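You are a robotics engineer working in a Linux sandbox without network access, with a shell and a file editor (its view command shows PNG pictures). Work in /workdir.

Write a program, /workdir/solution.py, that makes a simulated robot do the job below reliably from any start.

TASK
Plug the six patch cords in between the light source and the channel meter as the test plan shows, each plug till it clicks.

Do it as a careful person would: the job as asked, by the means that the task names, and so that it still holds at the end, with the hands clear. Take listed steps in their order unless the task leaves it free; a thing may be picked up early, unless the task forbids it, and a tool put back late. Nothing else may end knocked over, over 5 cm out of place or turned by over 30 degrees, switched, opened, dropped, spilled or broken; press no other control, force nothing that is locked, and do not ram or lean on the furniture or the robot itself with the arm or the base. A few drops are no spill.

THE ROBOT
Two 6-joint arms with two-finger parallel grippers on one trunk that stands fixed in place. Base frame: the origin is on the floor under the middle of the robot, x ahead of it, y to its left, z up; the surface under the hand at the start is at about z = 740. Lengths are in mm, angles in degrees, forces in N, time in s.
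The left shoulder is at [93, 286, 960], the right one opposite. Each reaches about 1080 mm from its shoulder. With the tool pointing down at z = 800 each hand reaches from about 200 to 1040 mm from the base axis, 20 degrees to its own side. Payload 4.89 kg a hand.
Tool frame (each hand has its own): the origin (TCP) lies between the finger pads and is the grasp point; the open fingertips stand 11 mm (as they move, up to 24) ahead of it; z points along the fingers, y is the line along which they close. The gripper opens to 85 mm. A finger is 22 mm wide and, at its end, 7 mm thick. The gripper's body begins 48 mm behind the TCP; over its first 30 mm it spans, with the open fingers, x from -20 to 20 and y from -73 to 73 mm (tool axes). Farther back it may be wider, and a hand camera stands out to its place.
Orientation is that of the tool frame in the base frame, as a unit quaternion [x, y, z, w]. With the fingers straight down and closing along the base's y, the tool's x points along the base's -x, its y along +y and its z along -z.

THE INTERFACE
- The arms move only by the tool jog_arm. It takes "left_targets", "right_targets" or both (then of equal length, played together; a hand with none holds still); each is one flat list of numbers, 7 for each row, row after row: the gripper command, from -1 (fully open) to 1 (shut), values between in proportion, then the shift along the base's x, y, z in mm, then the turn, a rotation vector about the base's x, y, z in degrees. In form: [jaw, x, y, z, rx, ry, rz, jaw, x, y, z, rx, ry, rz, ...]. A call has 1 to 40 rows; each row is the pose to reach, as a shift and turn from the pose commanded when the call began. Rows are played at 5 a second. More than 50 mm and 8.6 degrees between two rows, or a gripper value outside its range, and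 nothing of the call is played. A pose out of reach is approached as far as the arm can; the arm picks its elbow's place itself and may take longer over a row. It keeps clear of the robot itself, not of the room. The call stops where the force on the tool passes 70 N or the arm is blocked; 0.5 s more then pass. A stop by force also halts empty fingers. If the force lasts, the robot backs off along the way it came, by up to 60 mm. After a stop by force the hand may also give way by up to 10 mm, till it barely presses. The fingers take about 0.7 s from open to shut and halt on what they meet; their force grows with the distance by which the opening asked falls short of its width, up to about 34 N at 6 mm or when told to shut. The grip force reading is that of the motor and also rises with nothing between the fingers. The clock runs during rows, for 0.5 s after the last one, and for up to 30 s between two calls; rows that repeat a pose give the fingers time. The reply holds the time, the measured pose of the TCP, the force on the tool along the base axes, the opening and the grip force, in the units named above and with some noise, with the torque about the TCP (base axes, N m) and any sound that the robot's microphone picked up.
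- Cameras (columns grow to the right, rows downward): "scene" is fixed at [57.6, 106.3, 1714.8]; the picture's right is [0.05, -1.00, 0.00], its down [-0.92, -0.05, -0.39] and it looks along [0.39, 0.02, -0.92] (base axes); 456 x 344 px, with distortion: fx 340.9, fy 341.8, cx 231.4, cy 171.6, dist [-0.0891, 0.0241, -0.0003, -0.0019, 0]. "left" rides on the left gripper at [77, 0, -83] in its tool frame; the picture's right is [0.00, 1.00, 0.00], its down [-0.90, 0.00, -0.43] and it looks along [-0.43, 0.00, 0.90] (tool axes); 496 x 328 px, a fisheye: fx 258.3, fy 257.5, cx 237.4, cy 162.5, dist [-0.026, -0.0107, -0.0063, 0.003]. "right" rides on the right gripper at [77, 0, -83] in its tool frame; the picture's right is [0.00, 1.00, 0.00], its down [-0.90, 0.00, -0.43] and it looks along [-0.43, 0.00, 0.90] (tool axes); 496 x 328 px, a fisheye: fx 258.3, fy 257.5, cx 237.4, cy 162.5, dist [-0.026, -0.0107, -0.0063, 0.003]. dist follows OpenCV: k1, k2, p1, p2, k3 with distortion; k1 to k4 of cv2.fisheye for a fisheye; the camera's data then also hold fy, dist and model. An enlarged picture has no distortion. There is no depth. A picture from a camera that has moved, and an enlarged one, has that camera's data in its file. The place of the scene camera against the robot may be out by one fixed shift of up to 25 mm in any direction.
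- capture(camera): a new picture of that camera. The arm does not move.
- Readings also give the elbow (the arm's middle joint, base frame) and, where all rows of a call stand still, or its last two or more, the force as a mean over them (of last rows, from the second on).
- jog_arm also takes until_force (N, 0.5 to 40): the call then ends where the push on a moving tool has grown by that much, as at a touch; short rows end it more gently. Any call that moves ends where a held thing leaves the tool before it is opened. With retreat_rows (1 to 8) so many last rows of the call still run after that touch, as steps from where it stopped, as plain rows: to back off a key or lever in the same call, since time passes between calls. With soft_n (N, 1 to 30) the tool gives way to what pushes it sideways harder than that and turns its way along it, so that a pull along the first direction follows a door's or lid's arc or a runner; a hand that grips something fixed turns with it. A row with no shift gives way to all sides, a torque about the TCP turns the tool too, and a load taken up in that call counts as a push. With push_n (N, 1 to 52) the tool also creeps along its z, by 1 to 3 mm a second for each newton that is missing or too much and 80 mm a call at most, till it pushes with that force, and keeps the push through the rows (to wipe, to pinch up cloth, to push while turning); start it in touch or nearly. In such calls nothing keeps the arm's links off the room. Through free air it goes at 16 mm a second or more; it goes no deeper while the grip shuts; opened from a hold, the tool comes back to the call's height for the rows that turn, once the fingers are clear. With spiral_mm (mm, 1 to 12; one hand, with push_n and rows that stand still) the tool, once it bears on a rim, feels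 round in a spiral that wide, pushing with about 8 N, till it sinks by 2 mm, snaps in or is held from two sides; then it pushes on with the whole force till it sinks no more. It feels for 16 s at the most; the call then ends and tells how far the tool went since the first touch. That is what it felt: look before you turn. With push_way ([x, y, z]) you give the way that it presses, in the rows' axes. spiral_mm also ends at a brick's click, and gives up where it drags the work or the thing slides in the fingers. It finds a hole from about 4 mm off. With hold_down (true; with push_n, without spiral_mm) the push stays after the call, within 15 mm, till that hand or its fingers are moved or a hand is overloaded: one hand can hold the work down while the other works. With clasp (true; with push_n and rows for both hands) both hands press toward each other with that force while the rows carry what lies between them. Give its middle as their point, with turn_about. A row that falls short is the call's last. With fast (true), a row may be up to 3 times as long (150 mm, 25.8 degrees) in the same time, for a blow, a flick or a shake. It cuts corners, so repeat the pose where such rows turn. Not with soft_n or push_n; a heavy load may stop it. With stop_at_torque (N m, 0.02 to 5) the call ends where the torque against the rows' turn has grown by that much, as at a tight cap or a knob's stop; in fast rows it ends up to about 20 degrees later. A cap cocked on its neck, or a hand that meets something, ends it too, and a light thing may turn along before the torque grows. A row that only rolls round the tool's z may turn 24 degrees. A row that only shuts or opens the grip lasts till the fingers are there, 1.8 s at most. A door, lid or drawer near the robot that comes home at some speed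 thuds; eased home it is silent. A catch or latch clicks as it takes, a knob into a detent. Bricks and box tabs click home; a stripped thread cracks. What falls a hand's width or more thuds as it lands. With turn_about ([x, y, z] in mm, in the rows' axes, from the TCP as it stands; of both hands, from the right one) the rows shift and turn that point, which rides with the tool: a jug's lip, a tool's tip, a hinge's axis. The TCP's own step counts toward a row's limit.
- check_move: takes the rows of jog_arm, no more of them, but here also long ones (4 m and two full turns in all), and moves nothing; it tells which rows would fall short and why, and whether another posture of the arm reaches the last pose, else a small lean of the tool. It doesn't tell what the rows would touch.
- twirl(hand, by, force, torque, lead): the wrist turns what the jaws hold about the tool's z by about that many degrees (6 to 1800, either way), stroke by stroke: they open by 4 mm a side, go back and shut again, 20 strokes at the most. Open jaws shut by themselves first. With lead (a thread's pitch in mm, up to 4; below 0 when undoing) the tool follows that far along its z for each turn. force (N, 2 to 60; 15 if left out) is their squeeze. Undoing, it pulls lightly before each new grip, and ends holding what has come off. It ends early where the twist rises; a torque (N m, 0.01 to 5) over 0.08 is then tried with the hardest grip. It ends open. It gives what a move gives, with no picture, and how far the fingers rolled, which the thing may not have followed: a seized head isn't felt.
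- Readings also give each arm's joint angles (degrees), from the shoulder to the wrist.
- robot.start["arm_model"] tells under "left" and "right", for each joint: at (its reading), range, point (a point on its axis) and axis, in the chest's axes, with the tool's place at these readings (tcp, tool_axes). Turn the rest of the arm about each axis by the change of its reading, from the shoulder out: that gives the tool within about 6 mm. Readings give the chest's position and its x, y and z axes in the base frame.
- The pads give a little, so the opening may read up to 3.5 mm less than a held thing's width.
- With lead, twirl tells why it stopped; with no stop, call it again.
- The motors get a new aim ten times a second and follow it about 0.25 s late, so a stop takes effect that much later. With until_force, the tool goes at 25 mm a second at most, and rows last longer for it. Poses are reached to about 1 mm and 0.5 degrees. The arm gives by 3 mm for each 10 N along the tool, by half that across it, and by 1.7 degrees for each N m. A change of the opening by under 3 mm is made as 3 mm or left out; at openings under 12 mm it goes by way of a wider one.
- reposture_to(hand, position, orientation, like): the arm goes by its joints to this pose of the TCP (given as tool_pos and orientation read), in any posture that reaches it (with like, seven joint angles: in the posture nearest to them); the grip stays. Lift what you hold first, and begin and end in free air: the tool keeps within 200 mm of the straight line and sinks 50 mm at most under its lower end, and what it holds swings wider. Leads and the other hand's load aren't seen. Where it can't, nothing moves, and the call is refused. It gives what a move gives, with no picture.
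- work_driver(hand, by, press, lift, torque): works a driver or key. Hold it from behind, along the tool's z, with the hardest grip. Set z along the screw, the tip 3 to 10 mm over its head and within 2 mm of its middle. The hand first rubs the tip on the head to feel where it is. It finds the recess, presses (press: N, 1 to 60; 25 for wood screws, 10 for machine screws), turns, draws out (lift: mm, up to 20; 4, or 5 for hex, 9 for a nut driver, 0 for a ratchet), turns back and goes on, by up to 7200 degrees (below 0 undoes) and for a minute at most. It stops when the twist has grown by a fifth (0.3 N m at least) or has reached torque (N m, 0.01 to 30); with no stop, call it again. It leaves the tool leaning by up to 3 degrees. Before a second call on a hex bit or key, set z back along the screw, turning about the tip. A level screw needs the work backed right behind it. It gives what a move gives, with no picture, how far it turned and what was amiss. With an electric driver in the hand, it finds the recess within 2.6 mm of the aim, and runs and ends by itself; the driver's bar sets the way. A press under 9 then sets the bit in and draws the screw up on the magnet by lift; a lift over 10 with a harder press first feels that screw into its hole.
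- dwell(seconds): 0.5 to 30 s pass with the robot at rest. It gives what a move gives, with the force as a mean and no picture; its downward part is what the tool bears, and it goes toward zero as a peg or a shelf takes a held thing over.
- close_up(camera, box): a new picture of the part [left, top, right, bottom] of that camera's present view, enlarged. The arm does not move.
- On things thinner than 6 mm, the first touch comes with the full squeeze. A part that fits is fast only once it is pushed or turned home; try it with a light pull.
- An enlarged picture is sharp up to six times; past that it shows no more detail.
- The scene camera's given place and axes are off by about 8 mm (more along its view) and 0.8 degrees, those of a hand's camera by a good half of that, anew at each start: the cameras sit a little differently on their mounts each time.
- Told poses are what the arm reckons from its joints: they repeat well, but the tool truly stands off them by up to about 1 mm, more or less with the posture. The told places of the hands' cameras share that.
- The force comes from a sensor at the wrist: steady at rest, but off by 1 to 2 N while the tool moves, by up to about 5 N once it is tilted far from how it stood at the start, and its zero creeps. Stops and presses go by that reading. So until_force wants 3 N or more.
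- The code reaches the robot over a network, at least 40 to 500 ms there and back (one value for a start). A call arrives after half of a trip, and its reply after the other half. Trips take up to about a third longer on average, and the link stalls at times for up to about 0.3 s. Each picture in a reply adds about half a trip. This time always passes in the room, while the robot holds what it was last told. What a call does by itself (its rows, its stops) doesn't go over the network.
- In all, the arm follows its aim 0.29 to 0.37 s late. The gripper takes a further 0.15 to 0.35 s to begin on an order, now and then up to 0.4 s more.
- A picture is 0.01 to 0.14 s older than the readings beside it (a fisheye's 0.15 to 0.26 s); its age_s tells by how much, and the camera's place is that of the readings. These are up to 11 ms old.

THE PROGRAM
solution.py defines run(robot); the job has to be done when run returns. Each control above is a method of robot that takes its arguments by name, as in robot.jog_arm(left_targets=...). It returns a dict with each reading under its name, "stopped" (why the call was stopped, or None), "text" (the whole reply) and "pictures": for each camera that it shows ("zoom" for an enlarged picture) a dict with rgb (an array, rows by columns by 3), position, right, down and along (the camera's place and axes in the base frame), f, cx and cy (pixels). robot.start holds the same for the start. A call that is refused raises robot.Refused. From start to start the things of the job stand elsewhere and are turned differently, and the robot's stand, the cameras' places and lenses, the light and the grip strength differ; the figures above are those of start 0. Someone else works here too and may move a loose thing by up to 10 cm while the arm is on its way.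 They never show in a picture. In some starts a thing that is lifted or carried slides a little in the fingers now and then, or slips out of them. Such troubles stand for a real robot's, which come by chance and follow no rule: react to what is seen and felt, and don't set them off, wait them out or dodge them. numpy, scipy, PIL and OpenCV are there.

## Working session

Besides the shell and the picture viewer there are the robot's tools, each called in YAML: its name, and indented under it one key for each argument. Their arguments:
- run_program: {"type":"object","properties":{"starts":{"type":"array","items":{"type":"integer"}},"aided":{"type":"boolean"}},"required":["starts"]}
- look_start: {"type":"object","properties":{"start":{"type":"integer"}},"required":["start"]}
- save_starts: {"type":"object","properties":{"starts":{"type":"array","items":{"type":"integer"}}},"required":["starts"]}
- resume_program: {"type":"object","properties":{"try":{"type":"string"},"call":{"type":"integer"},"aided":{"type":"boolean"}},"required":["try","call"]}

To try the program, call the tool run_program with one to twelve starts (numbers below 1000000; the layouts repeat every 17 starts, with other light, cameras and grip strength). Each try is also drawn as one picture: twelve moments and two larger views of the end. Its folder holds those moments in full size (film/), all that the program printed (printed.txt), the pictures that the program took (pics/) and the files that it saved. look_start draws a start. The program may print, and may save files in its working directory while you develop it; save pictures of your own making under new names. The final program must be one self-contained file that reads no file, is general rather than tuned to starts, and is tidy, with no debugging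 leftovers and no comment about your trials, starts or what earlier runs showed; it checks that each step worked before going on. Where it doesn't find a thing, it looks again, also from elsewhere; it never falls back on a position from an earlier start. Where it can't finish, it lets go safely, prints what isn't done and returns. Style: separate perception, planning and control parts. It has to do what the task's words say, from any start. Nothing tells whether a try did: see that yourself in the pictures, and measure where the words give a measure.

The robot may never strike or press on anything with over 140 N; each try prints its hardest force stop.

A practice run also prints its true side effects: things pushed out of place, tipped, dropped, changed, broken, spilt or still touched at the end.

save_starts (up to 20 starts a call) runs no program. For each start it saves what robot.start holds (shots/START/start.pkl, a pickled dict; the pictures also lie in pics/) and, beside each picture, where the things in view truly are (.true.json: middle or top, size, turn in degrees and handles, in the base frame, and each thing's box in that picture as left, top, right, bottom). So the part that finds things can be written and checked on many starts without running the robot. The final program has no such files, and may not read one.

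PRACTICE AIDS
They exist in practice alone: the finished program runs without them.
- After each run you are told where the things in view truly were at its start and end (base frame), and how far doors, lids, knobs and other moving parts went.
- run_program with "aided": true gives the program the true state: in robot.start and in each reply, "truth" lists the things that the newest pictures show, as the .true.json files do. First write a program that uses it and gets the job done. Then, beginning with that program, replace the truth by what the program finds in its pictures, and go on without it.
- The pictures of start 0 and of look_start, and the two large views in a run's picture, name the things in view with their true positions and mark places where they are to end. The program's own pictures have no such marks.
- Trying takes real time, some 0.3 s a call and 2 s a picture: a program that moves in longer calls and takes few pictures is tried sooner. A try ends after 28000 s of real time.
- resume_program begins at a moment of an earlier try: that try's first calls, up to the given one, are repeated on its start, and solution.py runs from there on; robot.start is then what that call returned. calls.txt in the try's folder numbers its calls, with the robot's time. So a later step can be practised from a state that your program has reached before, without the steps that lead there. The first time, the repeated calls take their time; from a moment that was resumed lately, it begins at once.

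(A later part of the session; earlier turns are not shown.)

```bash
cd /workdir && python3 dev/resume.py 022_start62 152 'job.advance(); job.advance(); job.advance()' && cat src/a_head.py src/m_arm.py src/n_look.py
```

```text
2011 solution.py
"""Plug six patch cords in between a light source and a channel meter, as the test plan shows.

Lengths are in mm and angles in degrees, in the robot's base frame unless stated otherwise.
"""
import itertools
from collections import Counter
from contextlib import suppress
from dataclasses import dataclass, field, replace
from functools import cache, cached_property

import cv2
import numpy as np
from scipy import ndimage
from scipy.optimize import least_squares, linear_sum_assignment
from scipy.spatial.transform import Rotation

# ----------------------------------------------------------------------------------------------
# Shapes of the things
# ----------------------------------------------------------------------------------------------
BENCH_Z = 740.0

# An instrument. Its frame: origin in the middle of the socket row, x into the panel, y to the left.
CASE_WIDTH, CASE_DEPTH, CASE_HEIGHT = 250.0, 135.0, 92.0
SOCKET_HEIGHT = 45.0
SOCKET_Z = BENCH_Z + SOCKET_HEIGHT
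SOCKET_Y = 36.0 * np.array([2.5, 1.5, 0.5, -0.5, -1.5, -2.5])
BEZEL_HALF, BEZEL_OFFSET = (11.6, 7.4), (0.42, -0.1, -0.12)
RIM_HALF = (7.1, 4.05)

# A plug. Its frame: origin in the middle of the body's front face, x toward the tips, y to the left.
BODY_LENGTH, BODY_HALF = 27.0, (6.87, 5.37)
TIP_LENGTH, TIP_HALF = 11.1, (5.72, 2.65)
BOOT_END = -43.0
RESTING_Z = BENCH_Z + 5.5
CORD_LENGTH = 445.0
PLUG_MIDDLE = np.array([-16.0, 0.0, 0.0])

HUES = {"orange": 24, "yellow": 48, "green": 135, "aqua": 186, "blue": 221, "violet": 283}
MAT_TONE = np.array([0.985, 1.0, 1.06])

UP = np.array([0.0, 0.0, 1.0])


# ----------------------------------------------------------------------------------------------
# Geometry
# ----------------------------------------------------------------------------------------------
def turn(axes, angles):
    return Rotation.from_euler(axes, angles, degrees=True).as_matrix()


def heading(yaw):
    return np.array([np.cos(np.radians(yaw)), np.sin(np.radians(yaw)), 0.0])


def wrap(angle):
    return (angle + 180.0) % 360.0 - 180.0


def grid(*axes):
    """All combinations of the given coordinates, one to a row."""
    return np.stack(np.meshgrid(*axes, indexing="ij"), -1).reshape(-1, len(axes)).astype(float)


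def span(low, high, step):
    return np.linspace(low, high, int(np.ceil((high - low) / step)) + 1)


def placed(points, places, z):
    """Flat points (x, y) laid out at each of the places (x, y, yaw), at the height z."""
    cos, sin = np.cos(np.radians(places[:, 2:])), np.sin(np.radians(places[:, 2:]))
    x = places[:, :1] + cos * points[:, 0] - sin * points[:, 1]
    y = places[:, 1:2] + sin * points[:, 0] + cos * points[:, 1]
    return np.stack([x, y, np.full_like(x, z)], -1)


@dataclass(eq=False)
class Pose:
    p: np.ndarray
    R: np.ndarray

    def __call__(self, points):
        return np.asarray(points, float) @ self.R.T + self.p

    def __matmul__(self, other):
        return Pose(self(other.p), self.R @ other.R)

    @property
    def inverse(self):
        return Pose(-self.p @ self.R, self.R.T)

    @property
    def yaw(self):
        return float(np.degrees(np.arctan2(self.R[1, 0], self.R[0, 0])))

    @property
    def pitch(self):
        """How far the x axis points up."""
        return float(np.degrees(np.arcsin(self.R[2, 0])))

    def shifted(self, shift):
        return Pose(self.p + shift, self.R)

    def at_height(self, z):
        return Pose(np.append(self.p[:2], z), self.R)

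    def nudged(self, shift=(0, 0, 0), twist=(0, 0, 0), pivot=(0, 0, 0)):
        """This pose after a shift and a turn about a pivot, all in its own axes."""
        axes = Rotation.from_rotvec(twist, degrees=True).as_matrix()
        return self @ Pose(np.asarray(shift, float) + pivot - axes @ pivot, axes)


IDENTITY = Pose(np.zeros(3), np.eye(3))


def level_pose(x, y, z, yaw):
    return Pose(np.array([x, y, z], float), turn("z", yaw))


# ----------------------------------------------------------------------------------------------
# Control: one arm
# ----------------------------------------------------------------------------------------------
FULL_OPENING = 85.0
CLEAR_Z = BENCH_Z + 150.0


class Setback(Exception):
    """A step did not work out."""


class Stuck(Exception):
    """The hand cannot be got clear."""


def require(condition, trouble):
    if not condition:
        raise Setback(trouble)


class Arm:
    """Keeps track of one arm's commanded and measured state, moves it and takes its pictures."""

    def __init__(self, robot, side):
        self.robot, self.side = robot, side
        self.sounds = ""
        self.note(robot.start)
        self.aim = self.pose
        self.jaw = self.opening
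        self.lens = robot.start["pictures"][side]
        self.camera = self.pose.inverse @ View(self.lens).told
        self.mount = IDENTITY
        self.gains = np.ones(3)
        self.sight_error = IDENTITY

    def note(self, reply):
        side = self.side
        self.pose = Pose(np.array(reply[f"{side}_tool_pos"], float),
                         Rotation.from_quat(reply[f"{side}_orientation"]).as_matrix())
        self.force = np.array(reply.get(f"{side}_mean force", reply[f"{side}_wrist_force"]), float)
        self.opening = float(reply[f"{side}_opening"])
        self.sounds += str(reply.get("heard") or "")
        self.stopped = reply.get("stopped")

    @property
    def is_low(self):
        return self.aim.p[2] < CLEAR_Z - 20.0

    def heard(self, sound):
        """Whether that sound has been picked up since this was last asked."""
        picked_up, self.sounds = sound in self.sounds, self.sounds.replace(sound, "")
        return picked_up

    def rows(self, poses):
        jaw = float(np.clip(1 - 2 * self.jaw / FULL_OPENING, -1, 1))
        return [float(value) for pose in poses for value in
                (jaw, *(pose.p - self.aim.p), *Rotation.from_matrix(pose.R @ self.aim.R.T).as_rotvec(degrees=True))]

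    def reaches(self, *targets):
        reply = self.robot.check_move(**{f"{self.side}_targets": self.rows(targets)})
        return "fall short" not in reply["text"]

    def move(self, *targets, step=45.0, rest=0, jaw=None, **options):
        """Go through the poses in straight lines. Returns False if the move was stopped on its way."""
        if jaw is not None:
            self.jaw = jaw
        poses, last = [], self.aim
        for target in targets or [self.aim]:
            twist = Rotation.from_matrix(target.R @ last.R.T).as_rotvec()
            count = max(1, int(np.ceil(max(np.linalg.norm(target.p - last.p) / step,
                                           np.degrees(np.linalg.norm(twist)) / 8.0))))
            poses += [Pose(last.p + (target.p - last.p) * k / count,
                           Rotation.from_rotvec(twist * k / count).as_matrix() @ last.R) for k in range(1, count + 1)]
            last = target
        poses += [last] * rest
        for first in range(0, len(poses), 40):
            part = poses[first:first + 40]
            self.note(self.robot.jog_arm(**{f"{self.side}_targets": self.rows(part)}, **options))
            if self.stopped:
                self.aim = self.halt_on([self.aim] + part) if "row's line" in self.stopped else self.pose
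                break
            self.aim = self.pose if "push_n" in options else part[-1]
        astray = Rotation.from_matrix(self.pose.R @ self.aim.R.T).magnitude()
        if np.linalg.norm(self.pose.p - self.aim.p) > 12.0 or np.degrees(astray) > 4.0:
            self.aim = self.pose
            return False
        return not self.stopped

    def feel(self, *targets, limit=7.0, step=8.0, rest=0):
        """Like `move`, but slowly, and it ends at a touch or where a cord comes taut."""
        return self.move(*targets, step=step, rest=rest, until_force=limit)

    def settle(self, target):
        """Make up for the little by which the tool has missed a pose."""
        for _ in range(2):
            if np.linalg.norm(target.p - self.pose.p) > 0.25:
                self.move(target @ self.pose.inverse @ self.aim, rest=2)

    def travel(self, target, jaw=None):
        """Go as near to a pose as the arm can: fast at a height that is clear of everything, by feel below it."""
        if self.is_low:
            require(self.feel(self.aim.at_height(CLEAR_Z), step=15.0), "the hand does not come up")
        descends = target.p[2] < CLEAR_Z - 15.0
        self.move(target.at_height(CLEAR_Z) if descends else target, rest=1, jaw=jaw)
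        require(not self.stopped, "the arm was stopped on its way")
        self.aim = self.pose
        if descends:
            require(self.feel(target, step=15.0, rest=1), "something is in the hand's way")

    def grip(self, opening):
        self.move(jaw=opening, rest=2)

    def halt_on(self, poses):
        """After a stop the commanded pose lies on the rows' line, as far along as the tool got."""
        best = self.pose
        nearest = 3.0
        for a, b in zip(poses, poses[1:]):
            line = b.p - a.p
            share = np.clip((self.pose.p - a.p) @ line / max(line @ line, 1e-9), 0, 1)
            distance = np.linalg.norm(a.p + share * line - self.pose.p)
            if distance < nearest:
                nearest = distance
                best = Pose(a.p + share * line, a.R if np.allclose(a.R, b.R) else self.pose.R)
        return best

    def viewpoint(self, target, yaw, dip, distance, raised=0.0):
        """The tool pose whose camera sees `target` from that heading and dip, `raised` above the picture's middle."""
        lean = np.degrees(np.arccos(self.camera.R[2, 2]))
        axes = tool_axes(yaw, 90.0 - dip - lean + raised)
        sight = heading(yaw) * np.cos(np.radians(dip)) - UP * np.sin(np.radians(dip))
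        return Pose(np.asarray(target, float) - sight * distance - axes @ (self.camera @ self.mount).p, axes)

    def look(self, points, margin=4):
        """An enlarged picture of the part of the view that holds the points."""
        lens = View(self.lens)
        pixels = lens.pixels((self.pose @ self.camera @ self.mount).inverse(points))
        low, high = pixels.min(axis=0) - margin, pixels.max(axis=0) + margin
        half = np.minimum(np.maximum((high - low) / 2, 41), lens.size / 2 - 1)
        middle = np.clip((low + high) / 2, half, lens.size - 1 - half)
        box = [int(round(v)) for v in (*(middle - half), *(middle + half))]
        reply = self.robot.close_up(camera=self.side, box=box)
        self.sounds += str(reply.get("heard") or "")
        return View({**reply["pictures"]["zoom"], "gains": self.gains}, self.mount)


# ----------------------------------------------------------------------------------------------
# Control: looking round
# ----------------------------------------------------------------------------------------------
BENCH_MIDDLE = np.array([590.0, 30.0, SOCKET_Z])
SOCKET_ROW = grid([-8, 8], [-112, 112], [-15, 30])
AROUND_PLUG = grid([-55, 25], [-20, 20], [0])


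def find_panels(arm):
    """Where the two socket rows are, the left one first."""
    for ahead, yaw, dip, distance in [(0, 0, 48, 400), (0, 0, 35, 400), (80, 12, 42, 420), (-60, -12, 55, 420)]:
        middle = BENCH_MIDDLE + [ahead, 0, 0]
        arm.travel(arm.viewpoint(middle, yaw, dip, distance, 5), FULL_OPENING)
        arm.gains = arm.look(middle + grid([-220, -120], [-120, 120], [-SOCKET_HEIGHT])).gains_from_mat()
        views = [arm.look(middle + grid([-130, 130], [y - 140, y + 140], [0])) for y in (-260, 0, 260)]
        rows = find_rows(views, middle, (150, 320), span(-18, 18, 1.5), 2)
        dbg("rows", *[a for pose, scores in rows for a in (pose.p, pose.yaw, scores)])  #DBG
        if all(np.median(scores) > 0.15 for _, scores in rows):
            return sorted((pose for pose, _ in rows), key=lambda pose: -pose.p[1])
    raise Setback("the two instruments were not found")


def study_panel(arm, panel):
    """Calibrate the arm's camera on a panel. Returns the panel's exact pose and its labels."""
    views = []
    for yaw, dip, distance in [(0, 62, 230), (35, 45, 230), (20, 28, 240), (-20, 28, 240), (-35, 45, 230), (0, 40, 200)]:
        pose = arm.viewpoint(panel.p, panel.yaw + yaw, dip, distance, 4)
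        if views:
            require(arm.move(pose, rest=1) or not arm.stopped, "the arm was stopped on its way")
        else:
            arm.travel(pose, FULL_OPENING)
            arm.gains = arm.look(panel(grid([-85, -25], [-50, 50], [-SOCKET_HEIGHT]))).gains_from_mat()
            dbg("gains", arm.side, arm.gains)  #DBG
        views.append(arm.look(panel(SOCKET_ROW)))
    found = calibrate(views, panel)
    require(found is not None, "the camera could not be calibrated")
    arm.mount, panel = found
    last = View(views[-1].picture, arm.mount)
    panel, share = refine_panel([last], panel, [0.5, 0.5, 0, 0, 0, 0.2], reaches=(1.0,))
    dbg("cal", arm.side, arm.mount.p, euler(arm.mount), panel.p, panel.yaw, share)  #DBG
    require(share > 0.4, "the instrument has moved")
    return panel, read_labels(last, panel)


def read_card(arm, middle, labels):
    centre = middle + CARD_PLACE + [20, 0, 35]
    for aside, dip, distance in [(0, 28, 440), (0, 35, 520), (-80, 22, 460), (80, 22, 460)]:
        arm.travel(arm.viewpoint(centre + [0, aside, 0], 0, dip, distance, 10), FULL_OPENING)
        plan = read_plan(arm.look(centre + grid([0], [aside - 240, aside + 240], [-130, 130])), middle, labels)
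        if plan:
            return plan
    raise Setback("the test plan could not be read")


def locate_panel(arm, scene, index, in_front=()):
    """Measure a panel anew from where the arm is, past the solids in front of it. Returns how far it has moved."""
    old = scene.panels[index]
    hiding = [*in_front, *scene.seated()]
    slack = [3, 3, 0, 0, 0, 2]
    view = arm.look(old(grid([-8, 8], [-108, 108], [-14, 14])))
    near, _ = find_rows([view], old.p, (8, 8), old.yaw + span(-4, 4, 1))[0]
    panel, share = max((refine_panel([view], guess, slack, hiding) for guess in (old, near)), key=lambda fit: fit[1])
    if share < 0.4 or not row_ends(view, panel, in_front, unseen=1.0):
        view = arm.look(old(grid([-110, 110], [-220, 220], [0])))
        far, _ = find_rows([view], old.p, (110, 110), old.yaw + span(-30, 30, 1.5))[0]
        view = arm.look(far(SOCKET_ROW))
        panel, share = refine_panel([view], far, slack)
        dbg("far panel", index, (old.inverse @ panel).p, panel.yaw - old.yaw, share)  #DBG
        require(share > 0.3 and row_ends(view, panel, in_front, unseen=0.0), "an instrument is not where it was")
    dbg("panel", index, (old.inverse @ panel).p, panel.yaw - old.yaw, share)  #DBG
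    scene.panels[index] = panel
    return np.linalg.norm(panel(SOCKET_ROW) - old(SOCKET_ROW), axis=1).max()


def plugs_in(view, mask, colour):
    plugs = find_plugs(view, colour, mask)
    for plug in plugs:
        zone = plug.pose(PLUG_MIDDLE + np.pad(finger_zone(WORK_OPENING, 1.5), ((0, 0), (0, 1))))
        plug.cluttered = view.sample(clutter_layer(view, plug, mask, 3.0), zone).mean() > 0.02
    return plugs


def look_over_bench(arm, scene):
    """Find the loose plugs and chart the cords. For a plug that is missing, look again from other places."""
    middle = np.array([scene.middle[0] - 105, scene.middle[1], BENCH_Z])
    way = 1 if arm.pose.p[1] > middle[1] else -1
    views, masks, found = [], [], []

    def credible(plug):
        doubted = any(other.colour == plug.colour and np.linalg.norm(other.middle - plug.middle) < 15 for other in scene.mistaken)
        return plug.score > (0.7 if doubted else 0.45) and abs(plug.middle[1] - middle[1]) < 410.0

    for y, dip in [(250, 84), (0, 84), (-250, 84), (-150, 68), (150, 68)]:
        arm.travel(arm.viewpoint(middle + [0, way * y, 0], 0, dip, 520, 14), FULL_OPENING)
        views.append(arm.look(middle + grid([-215, 215], [way * y - 200, way * y + 200], [0]), 0))
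        masks.append(views[-1].clear_of(scene.cases() + scene.seated(), 2))
        found += [plug for colour in HUES if scene.waiting(colour) for plug in plugs_in(views[-1], masks[-1], colour)]
        plugs = list(filter(credible, distinct(found)))
        scene.loose = [plug for colour in HUES for plug in [p for p in plugs if p.colour == colour][:len(scene.waiting(colour))]]
        if len(views) >= 3 and len(scene.loose) == len(scene.plan) - len(scene.plugged):
            break
    scene.chart = Chart(views[:3], masks[:3], middle[:2] - [215, 450], middle[:2] + [215, 450])
    dbg("overview", " ".join(f"{p.colour[:2]}{p.score:.2f}/{p.cluttered:.1f}({p.middle[0]:.0f},{p.middle[1]:.0f},{p.pose.yaw:.0f})" for p in scene.loose), "views", len(views))  #DBG


def look_from_above(arm, scene, plug):
    """A close view from above, and the plug as it shows in it."""
    for yaw, dip in [(0, 84), (np.copysign(30, plug.pose.yaw), 70), (-np.copysign(30, plug.pose.yaw), 66)]:
        arm.travel(arm.viewpoint(plug.middle, -yaw, dip, 240, 14), WORK_OPENING)
        view = arm.look(plug.middle + grid([-65, 65], [-65, 65], [0]))
        for seen in find_plugs(view, plug.colour, view.clear_of(scene.cases() + scene.seated(), 2)):
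            if np.linalg.norm(seen.middle - plug.middle) < 20 and seen.score > 0.5:
                dbg("above", seen.middle, euler(seen.pose), seen.score)  #DBG
                return view, seen
    scene.mistaken.append(plug)
    raise Setback("no plug is seen there")


def look_from_behind(arm, scene, above, plug, hover):
    """A second view, from over a grip, tells how the plug lies."""
    arm.travel(hover)
    seen = measure_lying(above, arm.look(plug.pose(AROUND_PLUG)), plug)
    dbg("behind", seen.middle, euler(seen.pose), seen.score, seen.lies_flat)  #DBG
    if seen.score < 0.3:
        scene.mistaken.append(plug)
        raise Setback("the plug is not where it was seen")
    return seen


def look_at_panel(arm, scene, index, dip=58):
    panel = scene.panels[index]
    arm.travel(arm.viewpoint(panel([-15, 0, 0]), panel.yaw, dip, 230, 6), FULL_OPENING)
    locate_panel(arm, scene, index)


def look_at_seats(arm, scene, index, seated_gap):
    """How far the right plug stands out of each socket of a panel, or None. What is amiss gets a second look."""
    gaps = dict.fromkeys(socket for socket in sorted(scene.plan) if socket[0] == index)
    for dip in (58, 72, 45):
        doubtful = [socket for socket, gap in gaps.items() if gap is None or gap >= seated_gap]
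        if dip != 58 and not scene.plugged.intersection(doubtful):
            break
        look_at_panel(arm, scene, index, dip)
        for socket in doubtful:
            seat = scene.seat(socket)
            gap = measure_gap(arm.look(seat(grid([-52, 4], [-12, 12], [-5, 5]))), scene.plan[socket], seat)
            gaps[socket] = min((value for value in (gap, gaps[socket]) if value is not None), default=None)
    return gaps
```

```bash
cd /workdir && cat src/h_plan.py
```

```text
# ----------------------------------------------------------------------------------------------
# Planning: the hand and the scene
# ----------------------------------------------------------------------------------------------
FINGER_REACH, FINGER_HALF_WIDTH, FINGER_THICKNESS = 23.8, 11.0, 7.0
WORK_OPENING, TIGHT_OPENING = 22.0, 18.0
TILTS, MOST_YAW = (15.0, 9.0, 22.0, 27.0), 115.0
GRIP_CLEARANCE, COMB_CLEARANCE, HOVER_HEIGHT = 0.9, 4.5, 60.0
CASE = grid([0, CASE_DEPTH], [-CASE_WIDTH / 2, CASE_WIDTH / 2], [-SOCKET_HEIGHT, CASE_HEIGHT - SOCKET_HEIGHT])
PLUG_HULL = slab([BOOT_END, TIP_LENGTH], BODY_HALF)


def tool_axes(yaw, tilt, roll=0.0):
    """Fingers down and leaning `tilt` forward along the heading `yaw`; the camera is behind them."""
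    return turn("ZYX", [yaw, -tilt, roll]) @ np.diag([-1.0, 1.0, -1.0])


def leaning(tool, axes):
    """The tool turned about its fingertips to other axes."""
    return Pose(tool([0, 0, FINGER_REACH]) - axes[:, 2] * FINGER_REACH, axes)


def grip_at(point, axes, clearance=GRIP_CLEARANCE, depth=4.0):
    """The tool pose whose fingers reach `depth` past a point, or less where they come too near the bench."""
    lowest = abs(axes[2, 0]) * FINGER_HALF_WIDTH + abs(axes[2, 1]) * (TIGHT_OPENING / 2 + FINGER_THICKNESS)
    room = (point[2] - lowest - BENCH_Z - clearance) / -axes[2, 2]
    return Pose(point + axes[:, 2] * (min(depth, room) - FINGER_REACH), axes)


@cache
def hand_points(opening):
    """Points that fill the fingers, their links, the gripper's body and the camera, in tool axes."""
    half = opening / 2
    layers = [(FINGER_REACH, 10, FINGER_HALF_WIDTH, half + FINGER_THICKNESS, 4), (10, -15, 12, half + 17, 6),
              (-15, -35, 20, half + 32, 10), (-35, -78, 20, 68, 12), (-78, -160, 45, 60, 15)]
    parts = [grid(span(-x, x, step), span(-y, y, step), span(back, front, step)) for front, back, x, y, step in layers]
    return np.vstack(parts + [grid(span(50, 100, 15), span(-45, 45, 15), span(-110, -65, 15))])


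@dataclass
class Grip:
    """Where the tool takes a thing, and how wide the fingers are open on the way there."""
    pose: Pose
    opening: float
    crowded: bool = False
    skew: float = 0.0

    @property
    def hover(self):
        return self.pose.shifted(UP * HOVER_HEIGHT)


@dataclass
class Scene:
    """What is known of the bench. A socket is a pair: the panel's index and the place in its row."""
    panels: list = field(default_factory=list)
    plan: dict = field(default_factory=dict)
    plugged: set = field(default_factory=set)
    loose: list = field(default_factory=list)
    mistaken: list = field(default_factory=list)
    pinched: list = field(default_factory=list)
    ways_tried: Counter = field(default_factory=Counter)
    chart: Chart = None

    @property
    def middle(self):
        return np.mean([panel.p for panel in self.panels], axis=0)

    def seat(self, socket):
        return self.panels[socket[0]].nudged([0, SOCKET_Y[socket[1]], 0])

    def sockets(self, colour):
        return [socket for socket in sorted(self.plan) if self.plan[socket] == colour]

    def waiting(self, colour):
        return [socket for socket in self.sockets(colour) if socket not in self.plugged]

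    def anchor(self, colour):
        """The pose of a cord's plugged end, if it has one."""
        return next((self.seat(socket) for socket in self.sockets(colour) if socket in self.plugged), None)

    def others(self, plug):
        return [other for other in self.loose if plug is None or other.colour != plug.colour
                or np.linalg.norm(other.middle - plug.middle) > 11.0]

    def other_end(self, plug):
        """The pose of the plug at the other end of the cord, if it is known."""
        return next((other.pose for other in self.others(plug) if other.colour == plug.colour), self.anchor(plug.colour))

    def cases(self):
        return [panel(CASE) for panel in self.panels]

    def seated(self):
        return [self.seat(socket)(part) for socket in self.plugged for part in (BODY, BOOT)]

    def collides(self, tool, opening, loose=()):
        """Whether the hand, come down from above to this pose, meets an instrument or a plug."""
        points = tool(hand_points(opening))
        things = [(panel, CASE, 3.0) for panel in self.panels]
        things += [(self.seat(socket), part, 1.5) for socket in self.plugged for part in (BODY, BOOT)]
        things += [(plug.pose, part, 0.3) for plug in loose for part in (TIPS, BODY, BOOT)]
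        for pose, corners, margin in things:
            local = level_pose(*pose.p, pose.yaw).inverse(points)
            if np.any(np.all(local < corners.max(axis=0) + margin, axis=1)
                      & np.all(local[:, :2] > corners.min(axis=0)[:2] - margin, axis=1)):
                return True
        return points[:, 2].min() < BENCH_Z - 1.5

    def room(self, points):
        """How far points lie in front of the nearer of the two panels."""
        return np.min([-panel.inverse(points)[..., 0] for panel in self.panels], axis=0)


# ----------------------------------------------------------------------------------------------
# Planning: which plug goes where, and in what order
# ----------------------------------------------------------------------------------------------
def cord_line(one, other):
    """Roughly how a cord comes to lie between two plug poses: a V whose legs leave them straight."""
    roots = [pose([BOOT_END - 35, 0, 0])[:2] for pose in (one, other)]
    chord = roots[1] - roots[0]
    width = np.linalg.norm(chord) + 1e-6
    back = np.array([-abs(chord[1]), chord[0] * np.sign(chord[1])]) / width
    apex = (roots[0] + roots[1]) / 2 + back * np.sqrt(max((CORD_LENGTH - 90) ** 2 - width ** 2, 0)) / 2
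    corners = [one.p[:2], roots[0], apex, roots[1], other.p[:2]]
    return np.vstack([np.linspace(a, b, 30) for a, b in zip(corners, corners[1:])])


def crossing(start, goal, other_end):
    """From 0 to 1: how surely a plug that is brought from `start` to `goal` passes its cord's other end."""
    return ramp((goal[..., 1] - other_end[1]) * np.sign(start[1] - other_end[1]), 25.0, -10.0)


def entanglement(chart, plugs):
    """For each two loose plugs, from 0 to 1: how surely lifting the first drags the second, whose cord lies on top."""
    legs = [chart.trace_from(plug.colour, plug.pose, 210.0)[:, :2] for plug in plugs]
    crossings = cache(chart.crossings)

    def nearness(leg, points):
        apart = np.linalg.norm(leg - points[:, None, :2], axis=-1)
        return (apart.min(axis=1) < 7.0) * ramp(apart.argmin(axis=1) * chart.STRIDE, 250.0, 50.0)

    drags = np.zeros((len(plugs), len(plugs)))
    for (i, lower), (j, upper) in itertools.permutations(enumerate(plugs), 2):
        if lower.colour != upper.colour:
            points = crossings(upper.colour, lower.colour)
            drags[i, j] = np.sort(nearness(legs[i], points) * np.maximum(nearness(legs[j], points), 0.35))[-2:].sum() / 2
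    return drags


def choose_task(scene, hindrance):
    """The plug and socket to do next: the first step of the cheapest order.

    It costs to take a plug that is covered or hemmed in by then, to pull its cord from under a loose one or even wind
    it round that, to strain the cord, and to cross it over its own loose end, which would twist that onto its edge.
    """
    plugs, drags = scene.loose, entanglement(scene.chart, scene.loose)
    spots = np.reshape([plug.pose([PLUG_MIDDLE, [BOOT_END - 15, 0, 0]])[:, :2] for plug in plugs], (-1, 2, 2))

    @cache
    def covering(socket, end):
        """How much each plug is covered by the cord from a socket to another, or to the loose plug of that index."""
        line = (cord_line(scene.seat(socket), scene.seat(end)) if end in scene.plan
                else cord_line(scene.seat(socket), plugs[end].pose)[:60])
        cover = ramp(np.linalg.norm(line[:, None, None] - spots, axis=-1).min(axis=0), 36.0, 16.0) @ [0.7, 0.3]
        return cover * [plug.colour != scene.plan[socket] for plug in plugs] * (1.0 if end in scene.plan else 1.4)

    @cache
    def hemming(socket):
        taken = replace(scene, plugged=scene.plugged | {socket}, loose=[])
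        return np.array([np.linalg.norm(plug.middle - scene.seat(socket).p) < 130.0 and not insertion_grips(taken, plug, [0])
                         and bool(insertion_grips(scene, plug, [0])) for plug in plugs])

    @cache
    def dragging(index, socket):
        """What it costs, for each other plug that is still loose, to take this one to a socket."""
        passing = np.array([crossing(plugs[index].middle, scene.seat(socket).p, other.middle) for other in plugs])
        return (drags[index] * (2.5 + 4.5 * passing * (drags[index] > drags[:, index]))).tolist()

    @cache
    def own_cost(index, socket, partner):
        start, goal = plugs[index].middle, scene.seat(socket).p
        if partner is None:
            other = next(other for other in scene.sockets(scene.plan[socket]) if other != socket)
            return 0.3 * crossing(start, goal, scene.seat(other).p)
        strain = ramp(np.linalg.norm(goal - plugs[partner].middle), 260.0, 400.0)
        return 1.5 * strain + 5.0 * crossing(start, goal, plugs[partner].pose.p) + 3.0 * hemming(socket)[partner]

    def options(left, waiting):
        """The steps (plug's index, socket, whole cost, own cost) that are open in a state."""
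        cover, hemmed, begun = np.zeros(len(plugs)), np.zeros(len(plugs), bool), 0
        ends = {colour: [i for i in left if plugs[i].colour == colour] for colour in HUES}
        for colour, pair in pairs.items():
            taken = [socket for socket in pair if socket not in waiting]
            begun += len(taken) == 1
            if taken and len(taken + ends[colour]) > 1:
                cover += covering(*(taken + ends[colour])[:2])
            for socket in taken:
                hemmed |= hemming(socket)
        burden = (cover + 0.5 * cover ** 2 + 3.0 * hemmed + 0.1 * begun).tolist()
        for index in left:
            partner = next((j for j in ends[plugs[index].colour] if j != index), None)
            for socket in waiting.intersection(pairs[plugs[index].colour]):
                own, dragged = own_cost(index, socket, partner), dragging(index, socket)
                yield index, socket, own + burden[index] + sum(dragged[j] for j in left), own

    @cache
    def least_cost(left, waiting):
        steps = list(options(left, waiting))
        steps = [option for option in steps if option[3] < 2.5] or steps
        return min((cost + least_cost(left - {i}, waiting - {socket}) for i, socket, cost, _ in steps), default=0.0)

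    pairs = {colour: scene.sockets(colour) for colour in HUES}
    left, waiting = frozenset(range(len(plugs))), frozenset(scene.plan) - scene.plugged
    tasks = [(cost + least_cost(left - {i}, waiting - {socket}) + hindrance(plugs[i], socket), plugs[i], socket)
             for i, socket, cost, _ in options(left, waiting)]
    dbg("costs", " ".join(f"{p.colour[:2]}{p.middle[1]:.0f}>{s[0]}{s[1]}:{c:.2f}" for c, p, s in sorted(tasks, key=lambda t: t[0])[:6]), "drags", " ".join(f"{plugs[i].colour[:2]}{plugs[i].middle[1]:.0f}<{plugs[j].colour[:2]}{plugs[j].middle[1]:.0f}:{drags[i][j]:.1f}" for i in left for j in left if drags[i][j] > 0.1))  #DBG
    return min(tasks, key=lambda task: task[0])[1:] if tasks else (None, None)


# ----------------------------------------------------------------------------------------------
# Planning: grips, ways in, and places to lay a plug down
# ----------------------------------------------------------------------------------------------
def plug_grips(scene, plug, attitudes, skew=0.0):
    """Those of the grips (yaw, tilt, roll) on a plug's body for which there is room; clear of loose plugs first.

    A plug on its edge is taken by its upper half, so that it can be set down on a corner.
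    """
    poses = [grip_at(plug.middle, tool_axes(yaw + skew, tilt, roll), depth=1.5 if plug.on_edge else 4.0)
             for yaw, tilt, roll in attitudes if abs(yaw + skew) <= MOST_YAW]
    grips = [Grip(pose, opening, scene.collides(pose, opening, scene.others(plug)), skew)
             for opening in np.array([WORK_OPENING, TIGHT_OPENING]) + 0.42 * abs(skew)
             for pose in poses if not scene.collides(pose, opening)]
    return sorted(grips, key=lambda grip: grip.crowded)


def insertion_grips(scene, plug, skews=(0, 17, -17)):
    """The grips that an insertion needs: on the narrow sides, with the camera on the cord's side.

    Where there is no room for a square one, the fingers come askew and turn the plug as they shut.
    """
    if plug.on_edge:
        return []
    pitch = np.clip(plug.pose.pitch, -20, 10)
    roll = np.clip(plug.roll - np.clip(plug.roll, -20, 20), -15, 15)
    attitudes = [(plug.pose.yaw, tilt + pitch, roll) for tilt in TILTS]
    return next(filter(None, (plug_grips(scene, plug, attitudes, skew) for skew in skews)), [])


def shifting_grips(scene, plug):
    """Grips from either end, good enough to lay a plug down elsewhere."""
    yaws = [wrap(plug.pose.yaw + back) for back in (0, 180)]
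    return plug_grips(scene, plug, [(yaw, tilt, 0) for yaw in yaws for tilt in (0, 15, 30, -15)])


def finger_zone(opening, step):
    """The patch of bench, about a plug's middle, onto which the fingers come down."""
    half = opening / 2 + FINGER_THICKNESS + 1.5
    return grid(span(-15, 14, step), span(-half, half, step))


def plan_approach(scene, view, clutter, plug, grip):
    """A way in to just above a grip that lets no cord between the fingers: its name and its stops (pose, opening).

    Where cords or plugs are in the way, the fingers come down behind them and comb them off over the tips.
    Or they come down shut beside the cords, skim in over the plug and spread them. A way that has failed counts less.
    """
    frame = level_pose(*plug.middle, plug.pose.yaw + grip.skew)
    upright = grip_at(plug.middle, tool_axes(grip.pose.yaw + 180, 0.0), COMB_CLEARANCE, 1.0)
    skim = grip.pose.at_height(grip_at(plug.middle, grip.pose.R, depth=0.0).p[2] + (12.0 if plug.on_edge else 9.7))

    def cover(offsets, opening):
        """How much of the patch that the fingers come down on is taken, at each offset from the plug's middle."""
        places = np.column_stack([frame(offsets)[:, :2], np.full(len(offsets), frame.yaw)])
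        zone = placed(finger_zone(opening, 1.5), places, RESTING_Z + 6.0)
        return np.mean(view.sample(clutter, zone, outside=1.0) >= 0.5, axis=1)

    def at(pose, offset, rise=0.0):
        return pose.shifted(frame.R @ offset + UP * rise)

    direct = "direct", [(grip.hover, grip.opening)]
    if not cover(np.zeros((1, 3)), grip.opening)[0] and not grip.crowded:
        return direct
    routes = []
    behind, around = grid(span(-48, -6, 3), [0], [0]), grid(span(-42, 42, 3), span(-42, 42, 3), [0])
    for opening, extra in ((grip.opening, 0.0), (0.0, 6.0)):
        for offset, taken in zip(behind, cover(behind, opening)):
            # Behind the body, open fingers may come down on a cord, since they stay above it.
            if taken and (offset[0] > -28 or opening == 0):
                continue
            for pose, slant in ((upright, 0.0), (grip.pose.shifted(UP * (COMB_CLEARANCE - GRIP_CLEARANCE)), 3.0)):
                stops = [(at(pose, offset, HOVER_HEIGHT), opening), (at(pose, offset, 5.0), opening)]
                stops += [(stop, grip.opening) for stop in (at(pose, offset), at(pose, [18, 0, 0]), grip.pose.shifted(UP * 4))]
                routes.append((extra + slant - 0.3 * offset[0] + 50 * (taken > 0) + 150 * taken, "comb", stops))
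    for offset in around[cover(around, 0.0) == 0]:
        stops = [(at(skim, offset, HOVER_HEIGHT - 10), 0.0), (at(skim, offset), 0.0), (skim, 0.0), (skim, grip.opening)]
        routes.append((2 * np.hypot(1.5 * offset[0], offset[1]) + 8 + 100 * grip.crowded, "skim", stops))
    for _, way, stops in sorted(routes, key=lambda route: route[0] + 80 * scene.ways_tried[plug.colour, route[1]])[:120]:
        if not any(scene.collides(*stop, scene.others(plug) if k < 3 else ()) for k, stop in enumerate(stops)):
            return way, stops
    return direct


def is_crossed(view, clutter, plug):
    """Whether a cord lies across a plug, or may hang in the air above its tips."""
    top = plug.pose(grid(span(-BODY_LENGTH, TIP_LENGTH + 3, 1.0), span(-9, 9, 1.0), [BODY_HALF[1]]))
    air = plug.pose(grid(span(0, TIP_LENGTH + 3, 1.0), span(-7, 7, 1.0), [0]))[:, None] + np.outer([25, 50], UP)
    return bool(np.any(view.sample(clutter, np.vstack([top, *air])) > 0.5))


def landing_costs(scene, places, but):
    """How ill each (x, y, yaw) suits as a new place for a plug's middle: cords, instruments and edges count."""
    taken = np.max(list(scene.chart.layers.values()), axis=0)
    if but is not None:
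        taken = taken * (np.linalg.norm(scene.chart.cells[..., :2] - but.middle[:2], axis=-1) > 18.0)
    crowd = scene.chart.read(taken, placed(grid(span(-30, 30, 3), span(-27, 27, 3)), places, BENCH_Z)).mean(axis=1)
    middles = placed(np.zeros((1, 2)), places, BENCH_Z)[:, 0]
    room = scene.room(middles)
    return (12 * crowd + 4 * ramp(room, 85, 40) + 3 * ramp(room, 150, 260) + 3 * ramp(middles[:, 0], 420, 330)
            + 4 * ramp(np.abs(middles[:, 1] - scene.middle[1]), 300, 360) + 2 * ramp(np.abs(wrap(places[:, 2])), 30, 130))


def plan_landings(scene, plug, held, rolls):
    """Tool poses, best first, that lay a plug down in the open, with its cord in a wide and untwisted bend."""
    yaw = np.sign(plug.pose.yaw) * (180.0 - MOST_YAW) if held.R[0, 0] > 0 else 0.0
    places = grid(span(-300, -40, 10), span(-380, 380, 10), [yaw]) + [*scene.middle[:2], 0]
    moved = np.linalg.norm(places[:, :2] - plug.middle[:2], axis=1)
    costs = landing_costs(scene, places, plug) + moved / 300 + ramp(moved, 70, 40)
    end = scene.other_end(plug)
    if end is not None:
        width = 200.0 if scene.anchor(plug.colour) else 60.0
        costs += 1.5 * ramp(np.abs(places[:, 1] - end.p[1]), width, 0) + 0.7 * crossing(plug.middle, places, end.p)
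        costs += 6 * ramp(np.linalg.norm(places[:, :2] - end.p[:2], axis=1), 290, 380)
    for roll in rolls:
        for x, y, _ in places[np.argsort(costs)[:60:3]]:
            tool = level_pose(x, y, RESTING_Z, yaw).nudged(-PLUG_MIDDLE, [roll, 0, 0]) @ held.inverse
            tool = tool.shifted(UP * max(BENCH_Z + 0.5 - tool(hand_points(WORK_OPENING))[:, 2].min(), 0.0))
            if not scene.collides(tool, WORK_OPENING, scene.others(plug)):
                yield tool


def cord_places(scene, colour, plug):
    """Places (x, y, yaw away from the plug) to pinch the cord of a plug that may be unseen, and their distances from it."""
    chart, anchor = scene.chart, scene.anchor(colour)
    if plug is not None:
        places = chart.trace_from(colour, plug.pose, 250.0)
    elif anchor is not None:
        places = chart.trace_from(colour, anchor, CORD_LENGTH)[:int(150 / chart.STRIDE):-1] + [0, 0, 180]
    else:
        places = chart.trace(colour, [*chart.bight(colour), 90.0], CORD_LENGTH / 2)[::-1] + [0, 0, 180]
    stretch = placed(grid(span(-9, 9, 3), [0]), places, BENCH_Z)
    seen = chart.read(ndimage.maximum_filter(chart.layers[colour], 2), stretch).mean(axis=1) > 0.6
    if plug is not None:
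        places[0], seen[0] = [*plug.pose([BOOT_END + 2, 0, 0])[:2], plug.pose.yaw + 180], True
    return places[seen], np.flatnonzero(seen) * chart.STRIDE


def cord_grip(scene, place, plug):
    """A grip on a cord that lies at a place (x, y, yaw), as square to it as there is room for; or None."""
    point, yaw = np.append(place[:2], BENCH_Z + 1.5), (place[2] + 90) % 180 - 90
    for skew, tilt in itertools.product((0, 20, -20, 40, -40), (0, 12, 25)):
        grip = Grip(grip_at(point, tool_axes(yaw + skew, tilt), -1.0), 16.0 + 0.42 * abs(skew), skew=skew)
        if not scene.collides(grip.pose, grip.opening, scene.others(plug)):
            return grip
    return None


def stray_strands(scene, colour, place, grip):
    """From 0 to 1: how surely a pinch takes in more than the one strand. Cords arch high behind plugged ends."""
    zone = placed(finger_zone(grip.opening, 1.5), place[None] + [0, 0, grip.skew], BENCH_Z)[0]
    aside = np.abs(level_pose(*place[:2], BENCH_Z, place[2]).inverse(zone)[:, 1]) > 8.0
    seen = [scene.chart.read(layer, zone[aside] if name == colour else zone).max() for name, layer in scene.chart.layers.items()]
    arches = [scene.seat(socket)(grid(span(-115, -40, 5), [0], [-SOCKET_HEIGHT])) for socket in scene.plugged]
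    return max(seen + [ramp(np.linalg.norm(arch[:, None] - zone, axis=-1).min(), 10, 2) for arch in arches])


def plan_drags(scene, colour, plug):
    """Ways to draw a plug into the open by its cord, best first: the grip on the cord and the shift."""
    anchor = scene.anchor(colour)
    pulls = grid(np.arange(-180, 180, 15), [40, 60, 80, 100, 125, 150])
    shifts = np.array([heading(yaw) * length for yaw, length in pulls])
    drags = []
    for place, length in zip(*cord_places(scene, colour, plug)):
        point, grip = np.append(place[:2], BENCH_Z + 1.5), cord_grip(scene, place, plug)
        if grip is None:
            continue
        awkward = 3 * stray_strands(scene, colour, place, grip) + abs(grip.skew) / 60 + length / 50
        awkward += sum(2 * ramp(np.linalg.norm(grip.pose.p - tried), 30, 10) for tried in scene.pinched)
        # The plug follows the fingers on a leash, and turns toward them as it goes.
        middle = plug.middle if plug is not None else point - heading(place[2]) * length
        leash = middle - (point + shifts)
        distance = np.linalg.norm(leash[:, :2], axis=1)
        ends = point + shifts + leash * np.minimum((length + 27) / distance, 1.0)[:, None]
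        costs = landing_costs(scene, np.column_stack([ends[:, :2], np.degrees(np.arctan2(leash[:, 1], leash[:, 0]))]), plug)
        costs += 3 * ramp(distance - length - 27, 35, 0) + 3 * ramp(np.abs(wrap(pulls[:, 0] - place[2])), 50, 120)
        costs += 9 * (scene.room(point + shifts) < 75) + 9 * (scene.room(point + shifts) > 290) + pulls[:, 1] / 200
        if anchor is not None:
            costs += 9 * (np.linalg.norm(point + shifts - anchor([BOOT_END, 0, 0]), axis=1) > CORD_LENGTH - length - 50)
        drags.append((costs.min() + awkward, grip, shifts[np.argmin(costs)]))
    return [(grip, shift) for _, grip, shift in sorted(drags, key=lambda drag: drag[0])]
```

resume_program:
  try: "022_start62"
  call: 152

```text
start 62: the program ran to its end; ended at 528 s after 99 calls; force stops 0; side effects: none; picture: runs/024_start62/film.png
truly, at the start (base frame, mm): orange patch cord middle [436.0, 207.0, 742.0]; orange plug middle [569.0, 171.0, 745.0], turned -115.0 degrees; orange plug middle [549.0, 127.0, 745.0], turned -115.0 degrees; blue patch cord middle [449.0, -31.0, 745.0]; blue plug middle [547.0, 65.0, 745.0], turned -58.0 degrees; blue plug middle [576.0, 25.0, 745.0], turned -55.0 degrees; teal patch cord middle [412.0, -37.0, 744.0]; teal plug middle [547.0, -22.0, 745.0], turned -101.0 degrees; teal plug middle [546.0, -74.0, 745.0], turned -84.0 degrees; green patch cord middle [456.0, -96.0, 743.0]; green plug middle [592.0, -115.0, 745.0], turned -106.0 degrees; green plug middle [579.0, -161.0, 745.0], turned -107.0 degrees; purple patch cord middle [405.0, -204.0, 742.0]; purple plug middle [543.0, -218.0, 745.0], turned -106.0 degrees; purple plug middle [530.0, -264.0, 745.0], turned -106.0 degrees; yellow patch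 cord middle [424.0, -337.0, 742.0]
truly, at the end (base frame, mm): orange patch cord middle [469.0, 126.0, 748.0]; orange plug middle [569.0, 171.0, 745.0], turned -115.0 degrees; orange plug middle [619.0, 64.0, 785.0], turned -89.0 degrees; blue patch cord middle [492.0, -158.0, 760.0]; blue plug middle [645.0, -284.0, 785.0], turned -86.0 degrees; blue plug middle [487.0, -56.0, 747.0], turned 108.0 degrees; teal patch cord middle [475.0, -5.0, 752.0]; teal plug middle [617.0, 136.0, 785.0], turned -88.0 degrees; teal plug middle [541.0, -90.0, 746.0], turned -49.0 degrees; green patch cord middle [463.0, -139.0, 747.0]; green plug middle [589.0, -125.0, 747.0], turned -23.0 degrees; green plug middle [576.0, -173.0, 747.0], turned 40.0 degrees; purple patch cord middle [405.0, -204.0, 742.0]; purple plug middle [543.0, -218.0, 745.0], turned -106.0 degrees; purple plug middle [530.0, -264.0, 745.0], turned -106.0 degrees; yellow patch cord middle [424.0, -337.0, 742.0]
real 278 s, in calls 242 s
```

```bash
cd /workdir && cat runs/024_start62/log.txt | cut -c1-220 | head -90; ls runs/024_start62/pics | head -60
```

```text
   6 overview or1.00/0.0(570,169,-26) ye1.00/0.0(561,-330,-8) ye1.00/0.0(556,-379,-8) gr0.92/0.0(589,-129,-24) gr0.92/0.0(576,-175,-18) aq1.00/1.0(544,-86,32) bl0.91/0.0(572,18,46) vi1.00/1.0(542,-221,-16) vi1.00/0.0(530
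   6 costs bl18>05:8.55 gr-175>11:9.75 vi-268>15:10.16 or169>13:10.86 ye-330>10:11.73 gr-129>11:13.04 drags gr-129<bl18:0.5 gr-175<aq-86:0.6 gr-175<bl18:0.4 aq-86<gr-129:0.6 aq-86<gr-175:0.7 aq-86<bl18:0.6 bl18<aq-86:0.5
   6 ===== blue (0, 5) try 1
   9 above [572.53 20.65 745.50] [48.00 0.00 0.00] 0.91
  12 behind [573.09 20.28 746.61] [48.64 -0.89 -86.34] 0.80 False
  13 route 1 [] grip [-131.36 15.00 180.00] 22.00
  16 down [0.03 0.15 -0.15] [1.30 0.41 -0.01] False
  17 closed 11.30
  19 free 0.00 False
  20 lay [485.64 -51.48 756.26] [0.00 0.00 45.00]
  21 carried 11.30 [2.70 -1.40 -0.70]  None
  25 roll [169.95 9.90 142.13] [2.30 -1.30 -1.10] [486.37 -49.89 754.90] [485.68 -67.02 741.87]
  27 roll [169.95 9.90 150.13] [1.60 -0.30 -0.80] [487.14 -57.67 752.26] [485.67 -76.41 741.75]
  33 risen [486.00 -73.80 1037.50] [-1.80 1.28 1.19] False
  39 overview or1.00/0.0(569,169,-26) ye1.00/0.0(561,-331,-8) ye1.00/0.0(556,-379,-8) gr0.92/0.0(589,-127,-20) gr0.92/0.0(577,-174,-24) aq1.00/1.0(541,-92,40) bl0.91/0.0(486,-47,-12) vi1.00/1.0(542,-222,-16) vi1.00/0.0(5
  39 costs bl-47>05:3.95 gr-174>11:10.24 gr-127>11:10.98 gr-127>04:11.24 or169>13:11.28 vi-268>15:11.28 drags gr-127<bl-47:0.4 gr-174<aq-92:0.9 gr-174<bl-47:0.4 aq-92<gr-127:0.6 aq-92<gr-174:0.6 bl-47<aq-92:0.4 vi-222<gr
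  39 ===== blue (0, 5) try 2
  42 above [487.56 -45.20 745.50] [-10.00 0.00 0.00] 0.91
  45 behind [486.87 -45.30 746.32] [-12.59 -1.21 85.20] 0.80 False
  46 route 1 [] grip [167.41 0.00 -180.00] 22.00
  49 down [0.03 0.20 0.48] [0.34 0.86 0.00] False
  50 closed 11.30
  52 free 0.00 False
  53 lay [545.64 -21.48 754.11] [0.00 0.00 -45.00]
  54 carried 10.70 [1.60 2.40 2.80]  None
  58 roll [179.15 -0.85 -142.99] [1.70 2.30 2.10] [545.88 -21.95 754.10] [545.98 -4.76 741.11]
  60 roll [179.12 -1.07 -149.97] [1.20 1.60 2.70] [546.30 -14.60 753.73] [546.39 4.05 742.96]
  66 risen [550.70 1.80 1039.70] [-0.07 -1.48 -1.52] False
  72 overview or1.00/0.0(570,168,-26) ye1.00/0.0(561,-330,-8) ye1.00/0.0(556,-378,-8) gr0.92/0.0(589,-126,-20) gr0.91/0.0(575,-174,-24) aq1.00/1.0(542,-91,40) bl0.91/0.0(545,-26,-12) vi1.00/1.0(543,-221,-16) vi1.00/0.0(5
  72 costs bl-26>05:3.97 gr-174>11:10.28 vi-267>15:10.67 or168>13:11.72 ye-330>10:12.18 gr-126>11:12.51 drags gr-126<bl-26:0.4 gr-174<aq-91:0.9 gr-174<bl-26:0.4 aq-91<gr-126:0.7 aq-91<gr-174:0.8 bl-26<aq-91:0.4 vi-221<gr
  72 ===== blue (0, 5) try 3
  75 above [544.30 -22.58 745.50] [-10.00 0.00 0.00] 0.94
  78 behind [544.17 -23.63 747.96] [-11.58 -0.27 82.58] 0.73 False
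  79 route 1 [] grip [168.42 0.00 -180.00] 22.00
  82 down [-0.17 0.23 -0.06] [0.54 0.85 0.78] False
  83 closed 11.30
  85 free 0.00 False
  86 lay [485.64 -61.48 754.34] [0.00 0.00 45.00]
  87 carried 11.30 [1.80 -1.50 -1.10]  None
  91 roll [-179.96 -0.04 143.00] [2.20 -1.40 -2.30] [485.49 -59.99 754.27] [485.64 -77.13 741.22]
  93 roll [-179.96 -0.04 151.00] [1.70 -0.60 -1.10] [485.79 -67.91 751.40] [485.88 -86.76 740.97]
  99 risen [489.40 -83.50 1037.30] [-0.70 0.91 1.62] False
186_zoom.json
186_zoom.png
188_zoom.json
188_zoom.png
191_zoom.json
191_zoom.png
194_zoom.json
194_zoom.png
197_zoom.json
197_zoom.png
205_zoom.json
205_zoom.png
211_zoom.json
211_zoom.png
213_zoom.json
213_zoom.png
215_zoom.json
215_zoom.png
217_zoom.json
217_zoom.png
223_zoom.json
223_zoom.png
225_zoom.json
225_zoom.png
227_zoom.json
227_zoom.png
230_zoom.json
230_zoom.png
234_zoom.json
234_zoom.png
241_zoom.json
241_zoom.png
247_zoom.json
247_zoom.png
249_zoom.json
249_zoom.png
251_zoom.json
251_zoom.png
253_zoom.json
253_zoom.png
259_zoom.json
259_zoom.png
261_zoom.json
261_zoom.png
263_zoom.json
263_zoom.png
266_zoom.json
266_zoom.png
269_zoom.json
269_zoom.png
277_zoom.json
277_zoom.png
282_zoom.json
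282_zoom.png
285_zoom.json
285_zoom.png
287_zoom.json
287_zoom.png
289_zoom.json
289_zoom.png
```

```bash
cd /workdir && cat dev/show.py; python3 dev/show.py 024_start62 4 0.7 21-33 53-66 87-99
```

```text
import sys; sys.path.insert(0,'/workdir/dev'); exec(open('/workdir/dev/lib.py').read())
if os.path.exists('/workdir/v/a.png'): os.remove('/workdir/v/a.png')
r=Rec(sys.argv[1]); ids=[]
for a in sys.argv[4:]:
    ids+=list(range(int(a.split('-')[0]),int(a.split('-')[-1])+1))
r.show(ids,int(sys.argv[2]),float(sys.argv[3]))
print(len(r.idx),len(r.files),[i for i in r.idx if r.pic(i) is None][:30])
30 30 []
```

View /workdir/v/a.png

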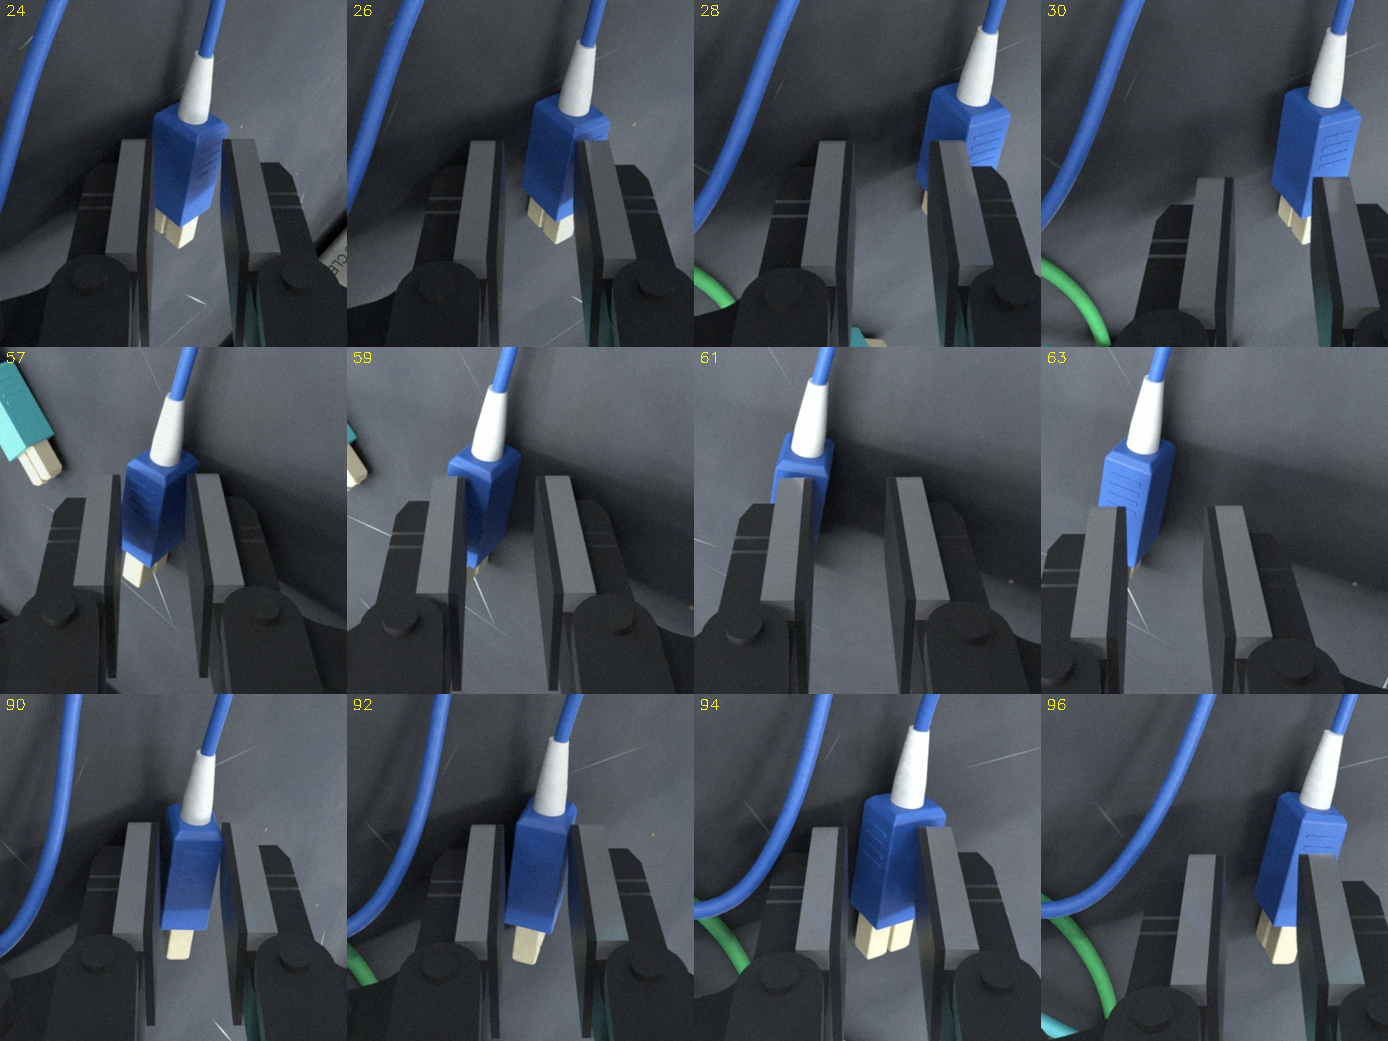

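```bash
cd /workdir && python3 dev/show.py 024_start62 3 0.95 2 4 6 35 37 39 68 70 72; ls runs/024_start62 runs/024_start62/film
```

```text
30 30 []
runs/024_start62:
calls.txt
film
film.png
log.txt
pics
printed.txt
rec.pkl
solution.py

runs/024_start62/film:
00_305s.png
01_323s.png
02_341s.png
03_362s.png
04_385s.png
05_409s.png
06_409s.png
07_433s.png
08_456s.png
09_484s.png
10_510s.png
11_528s.png
```

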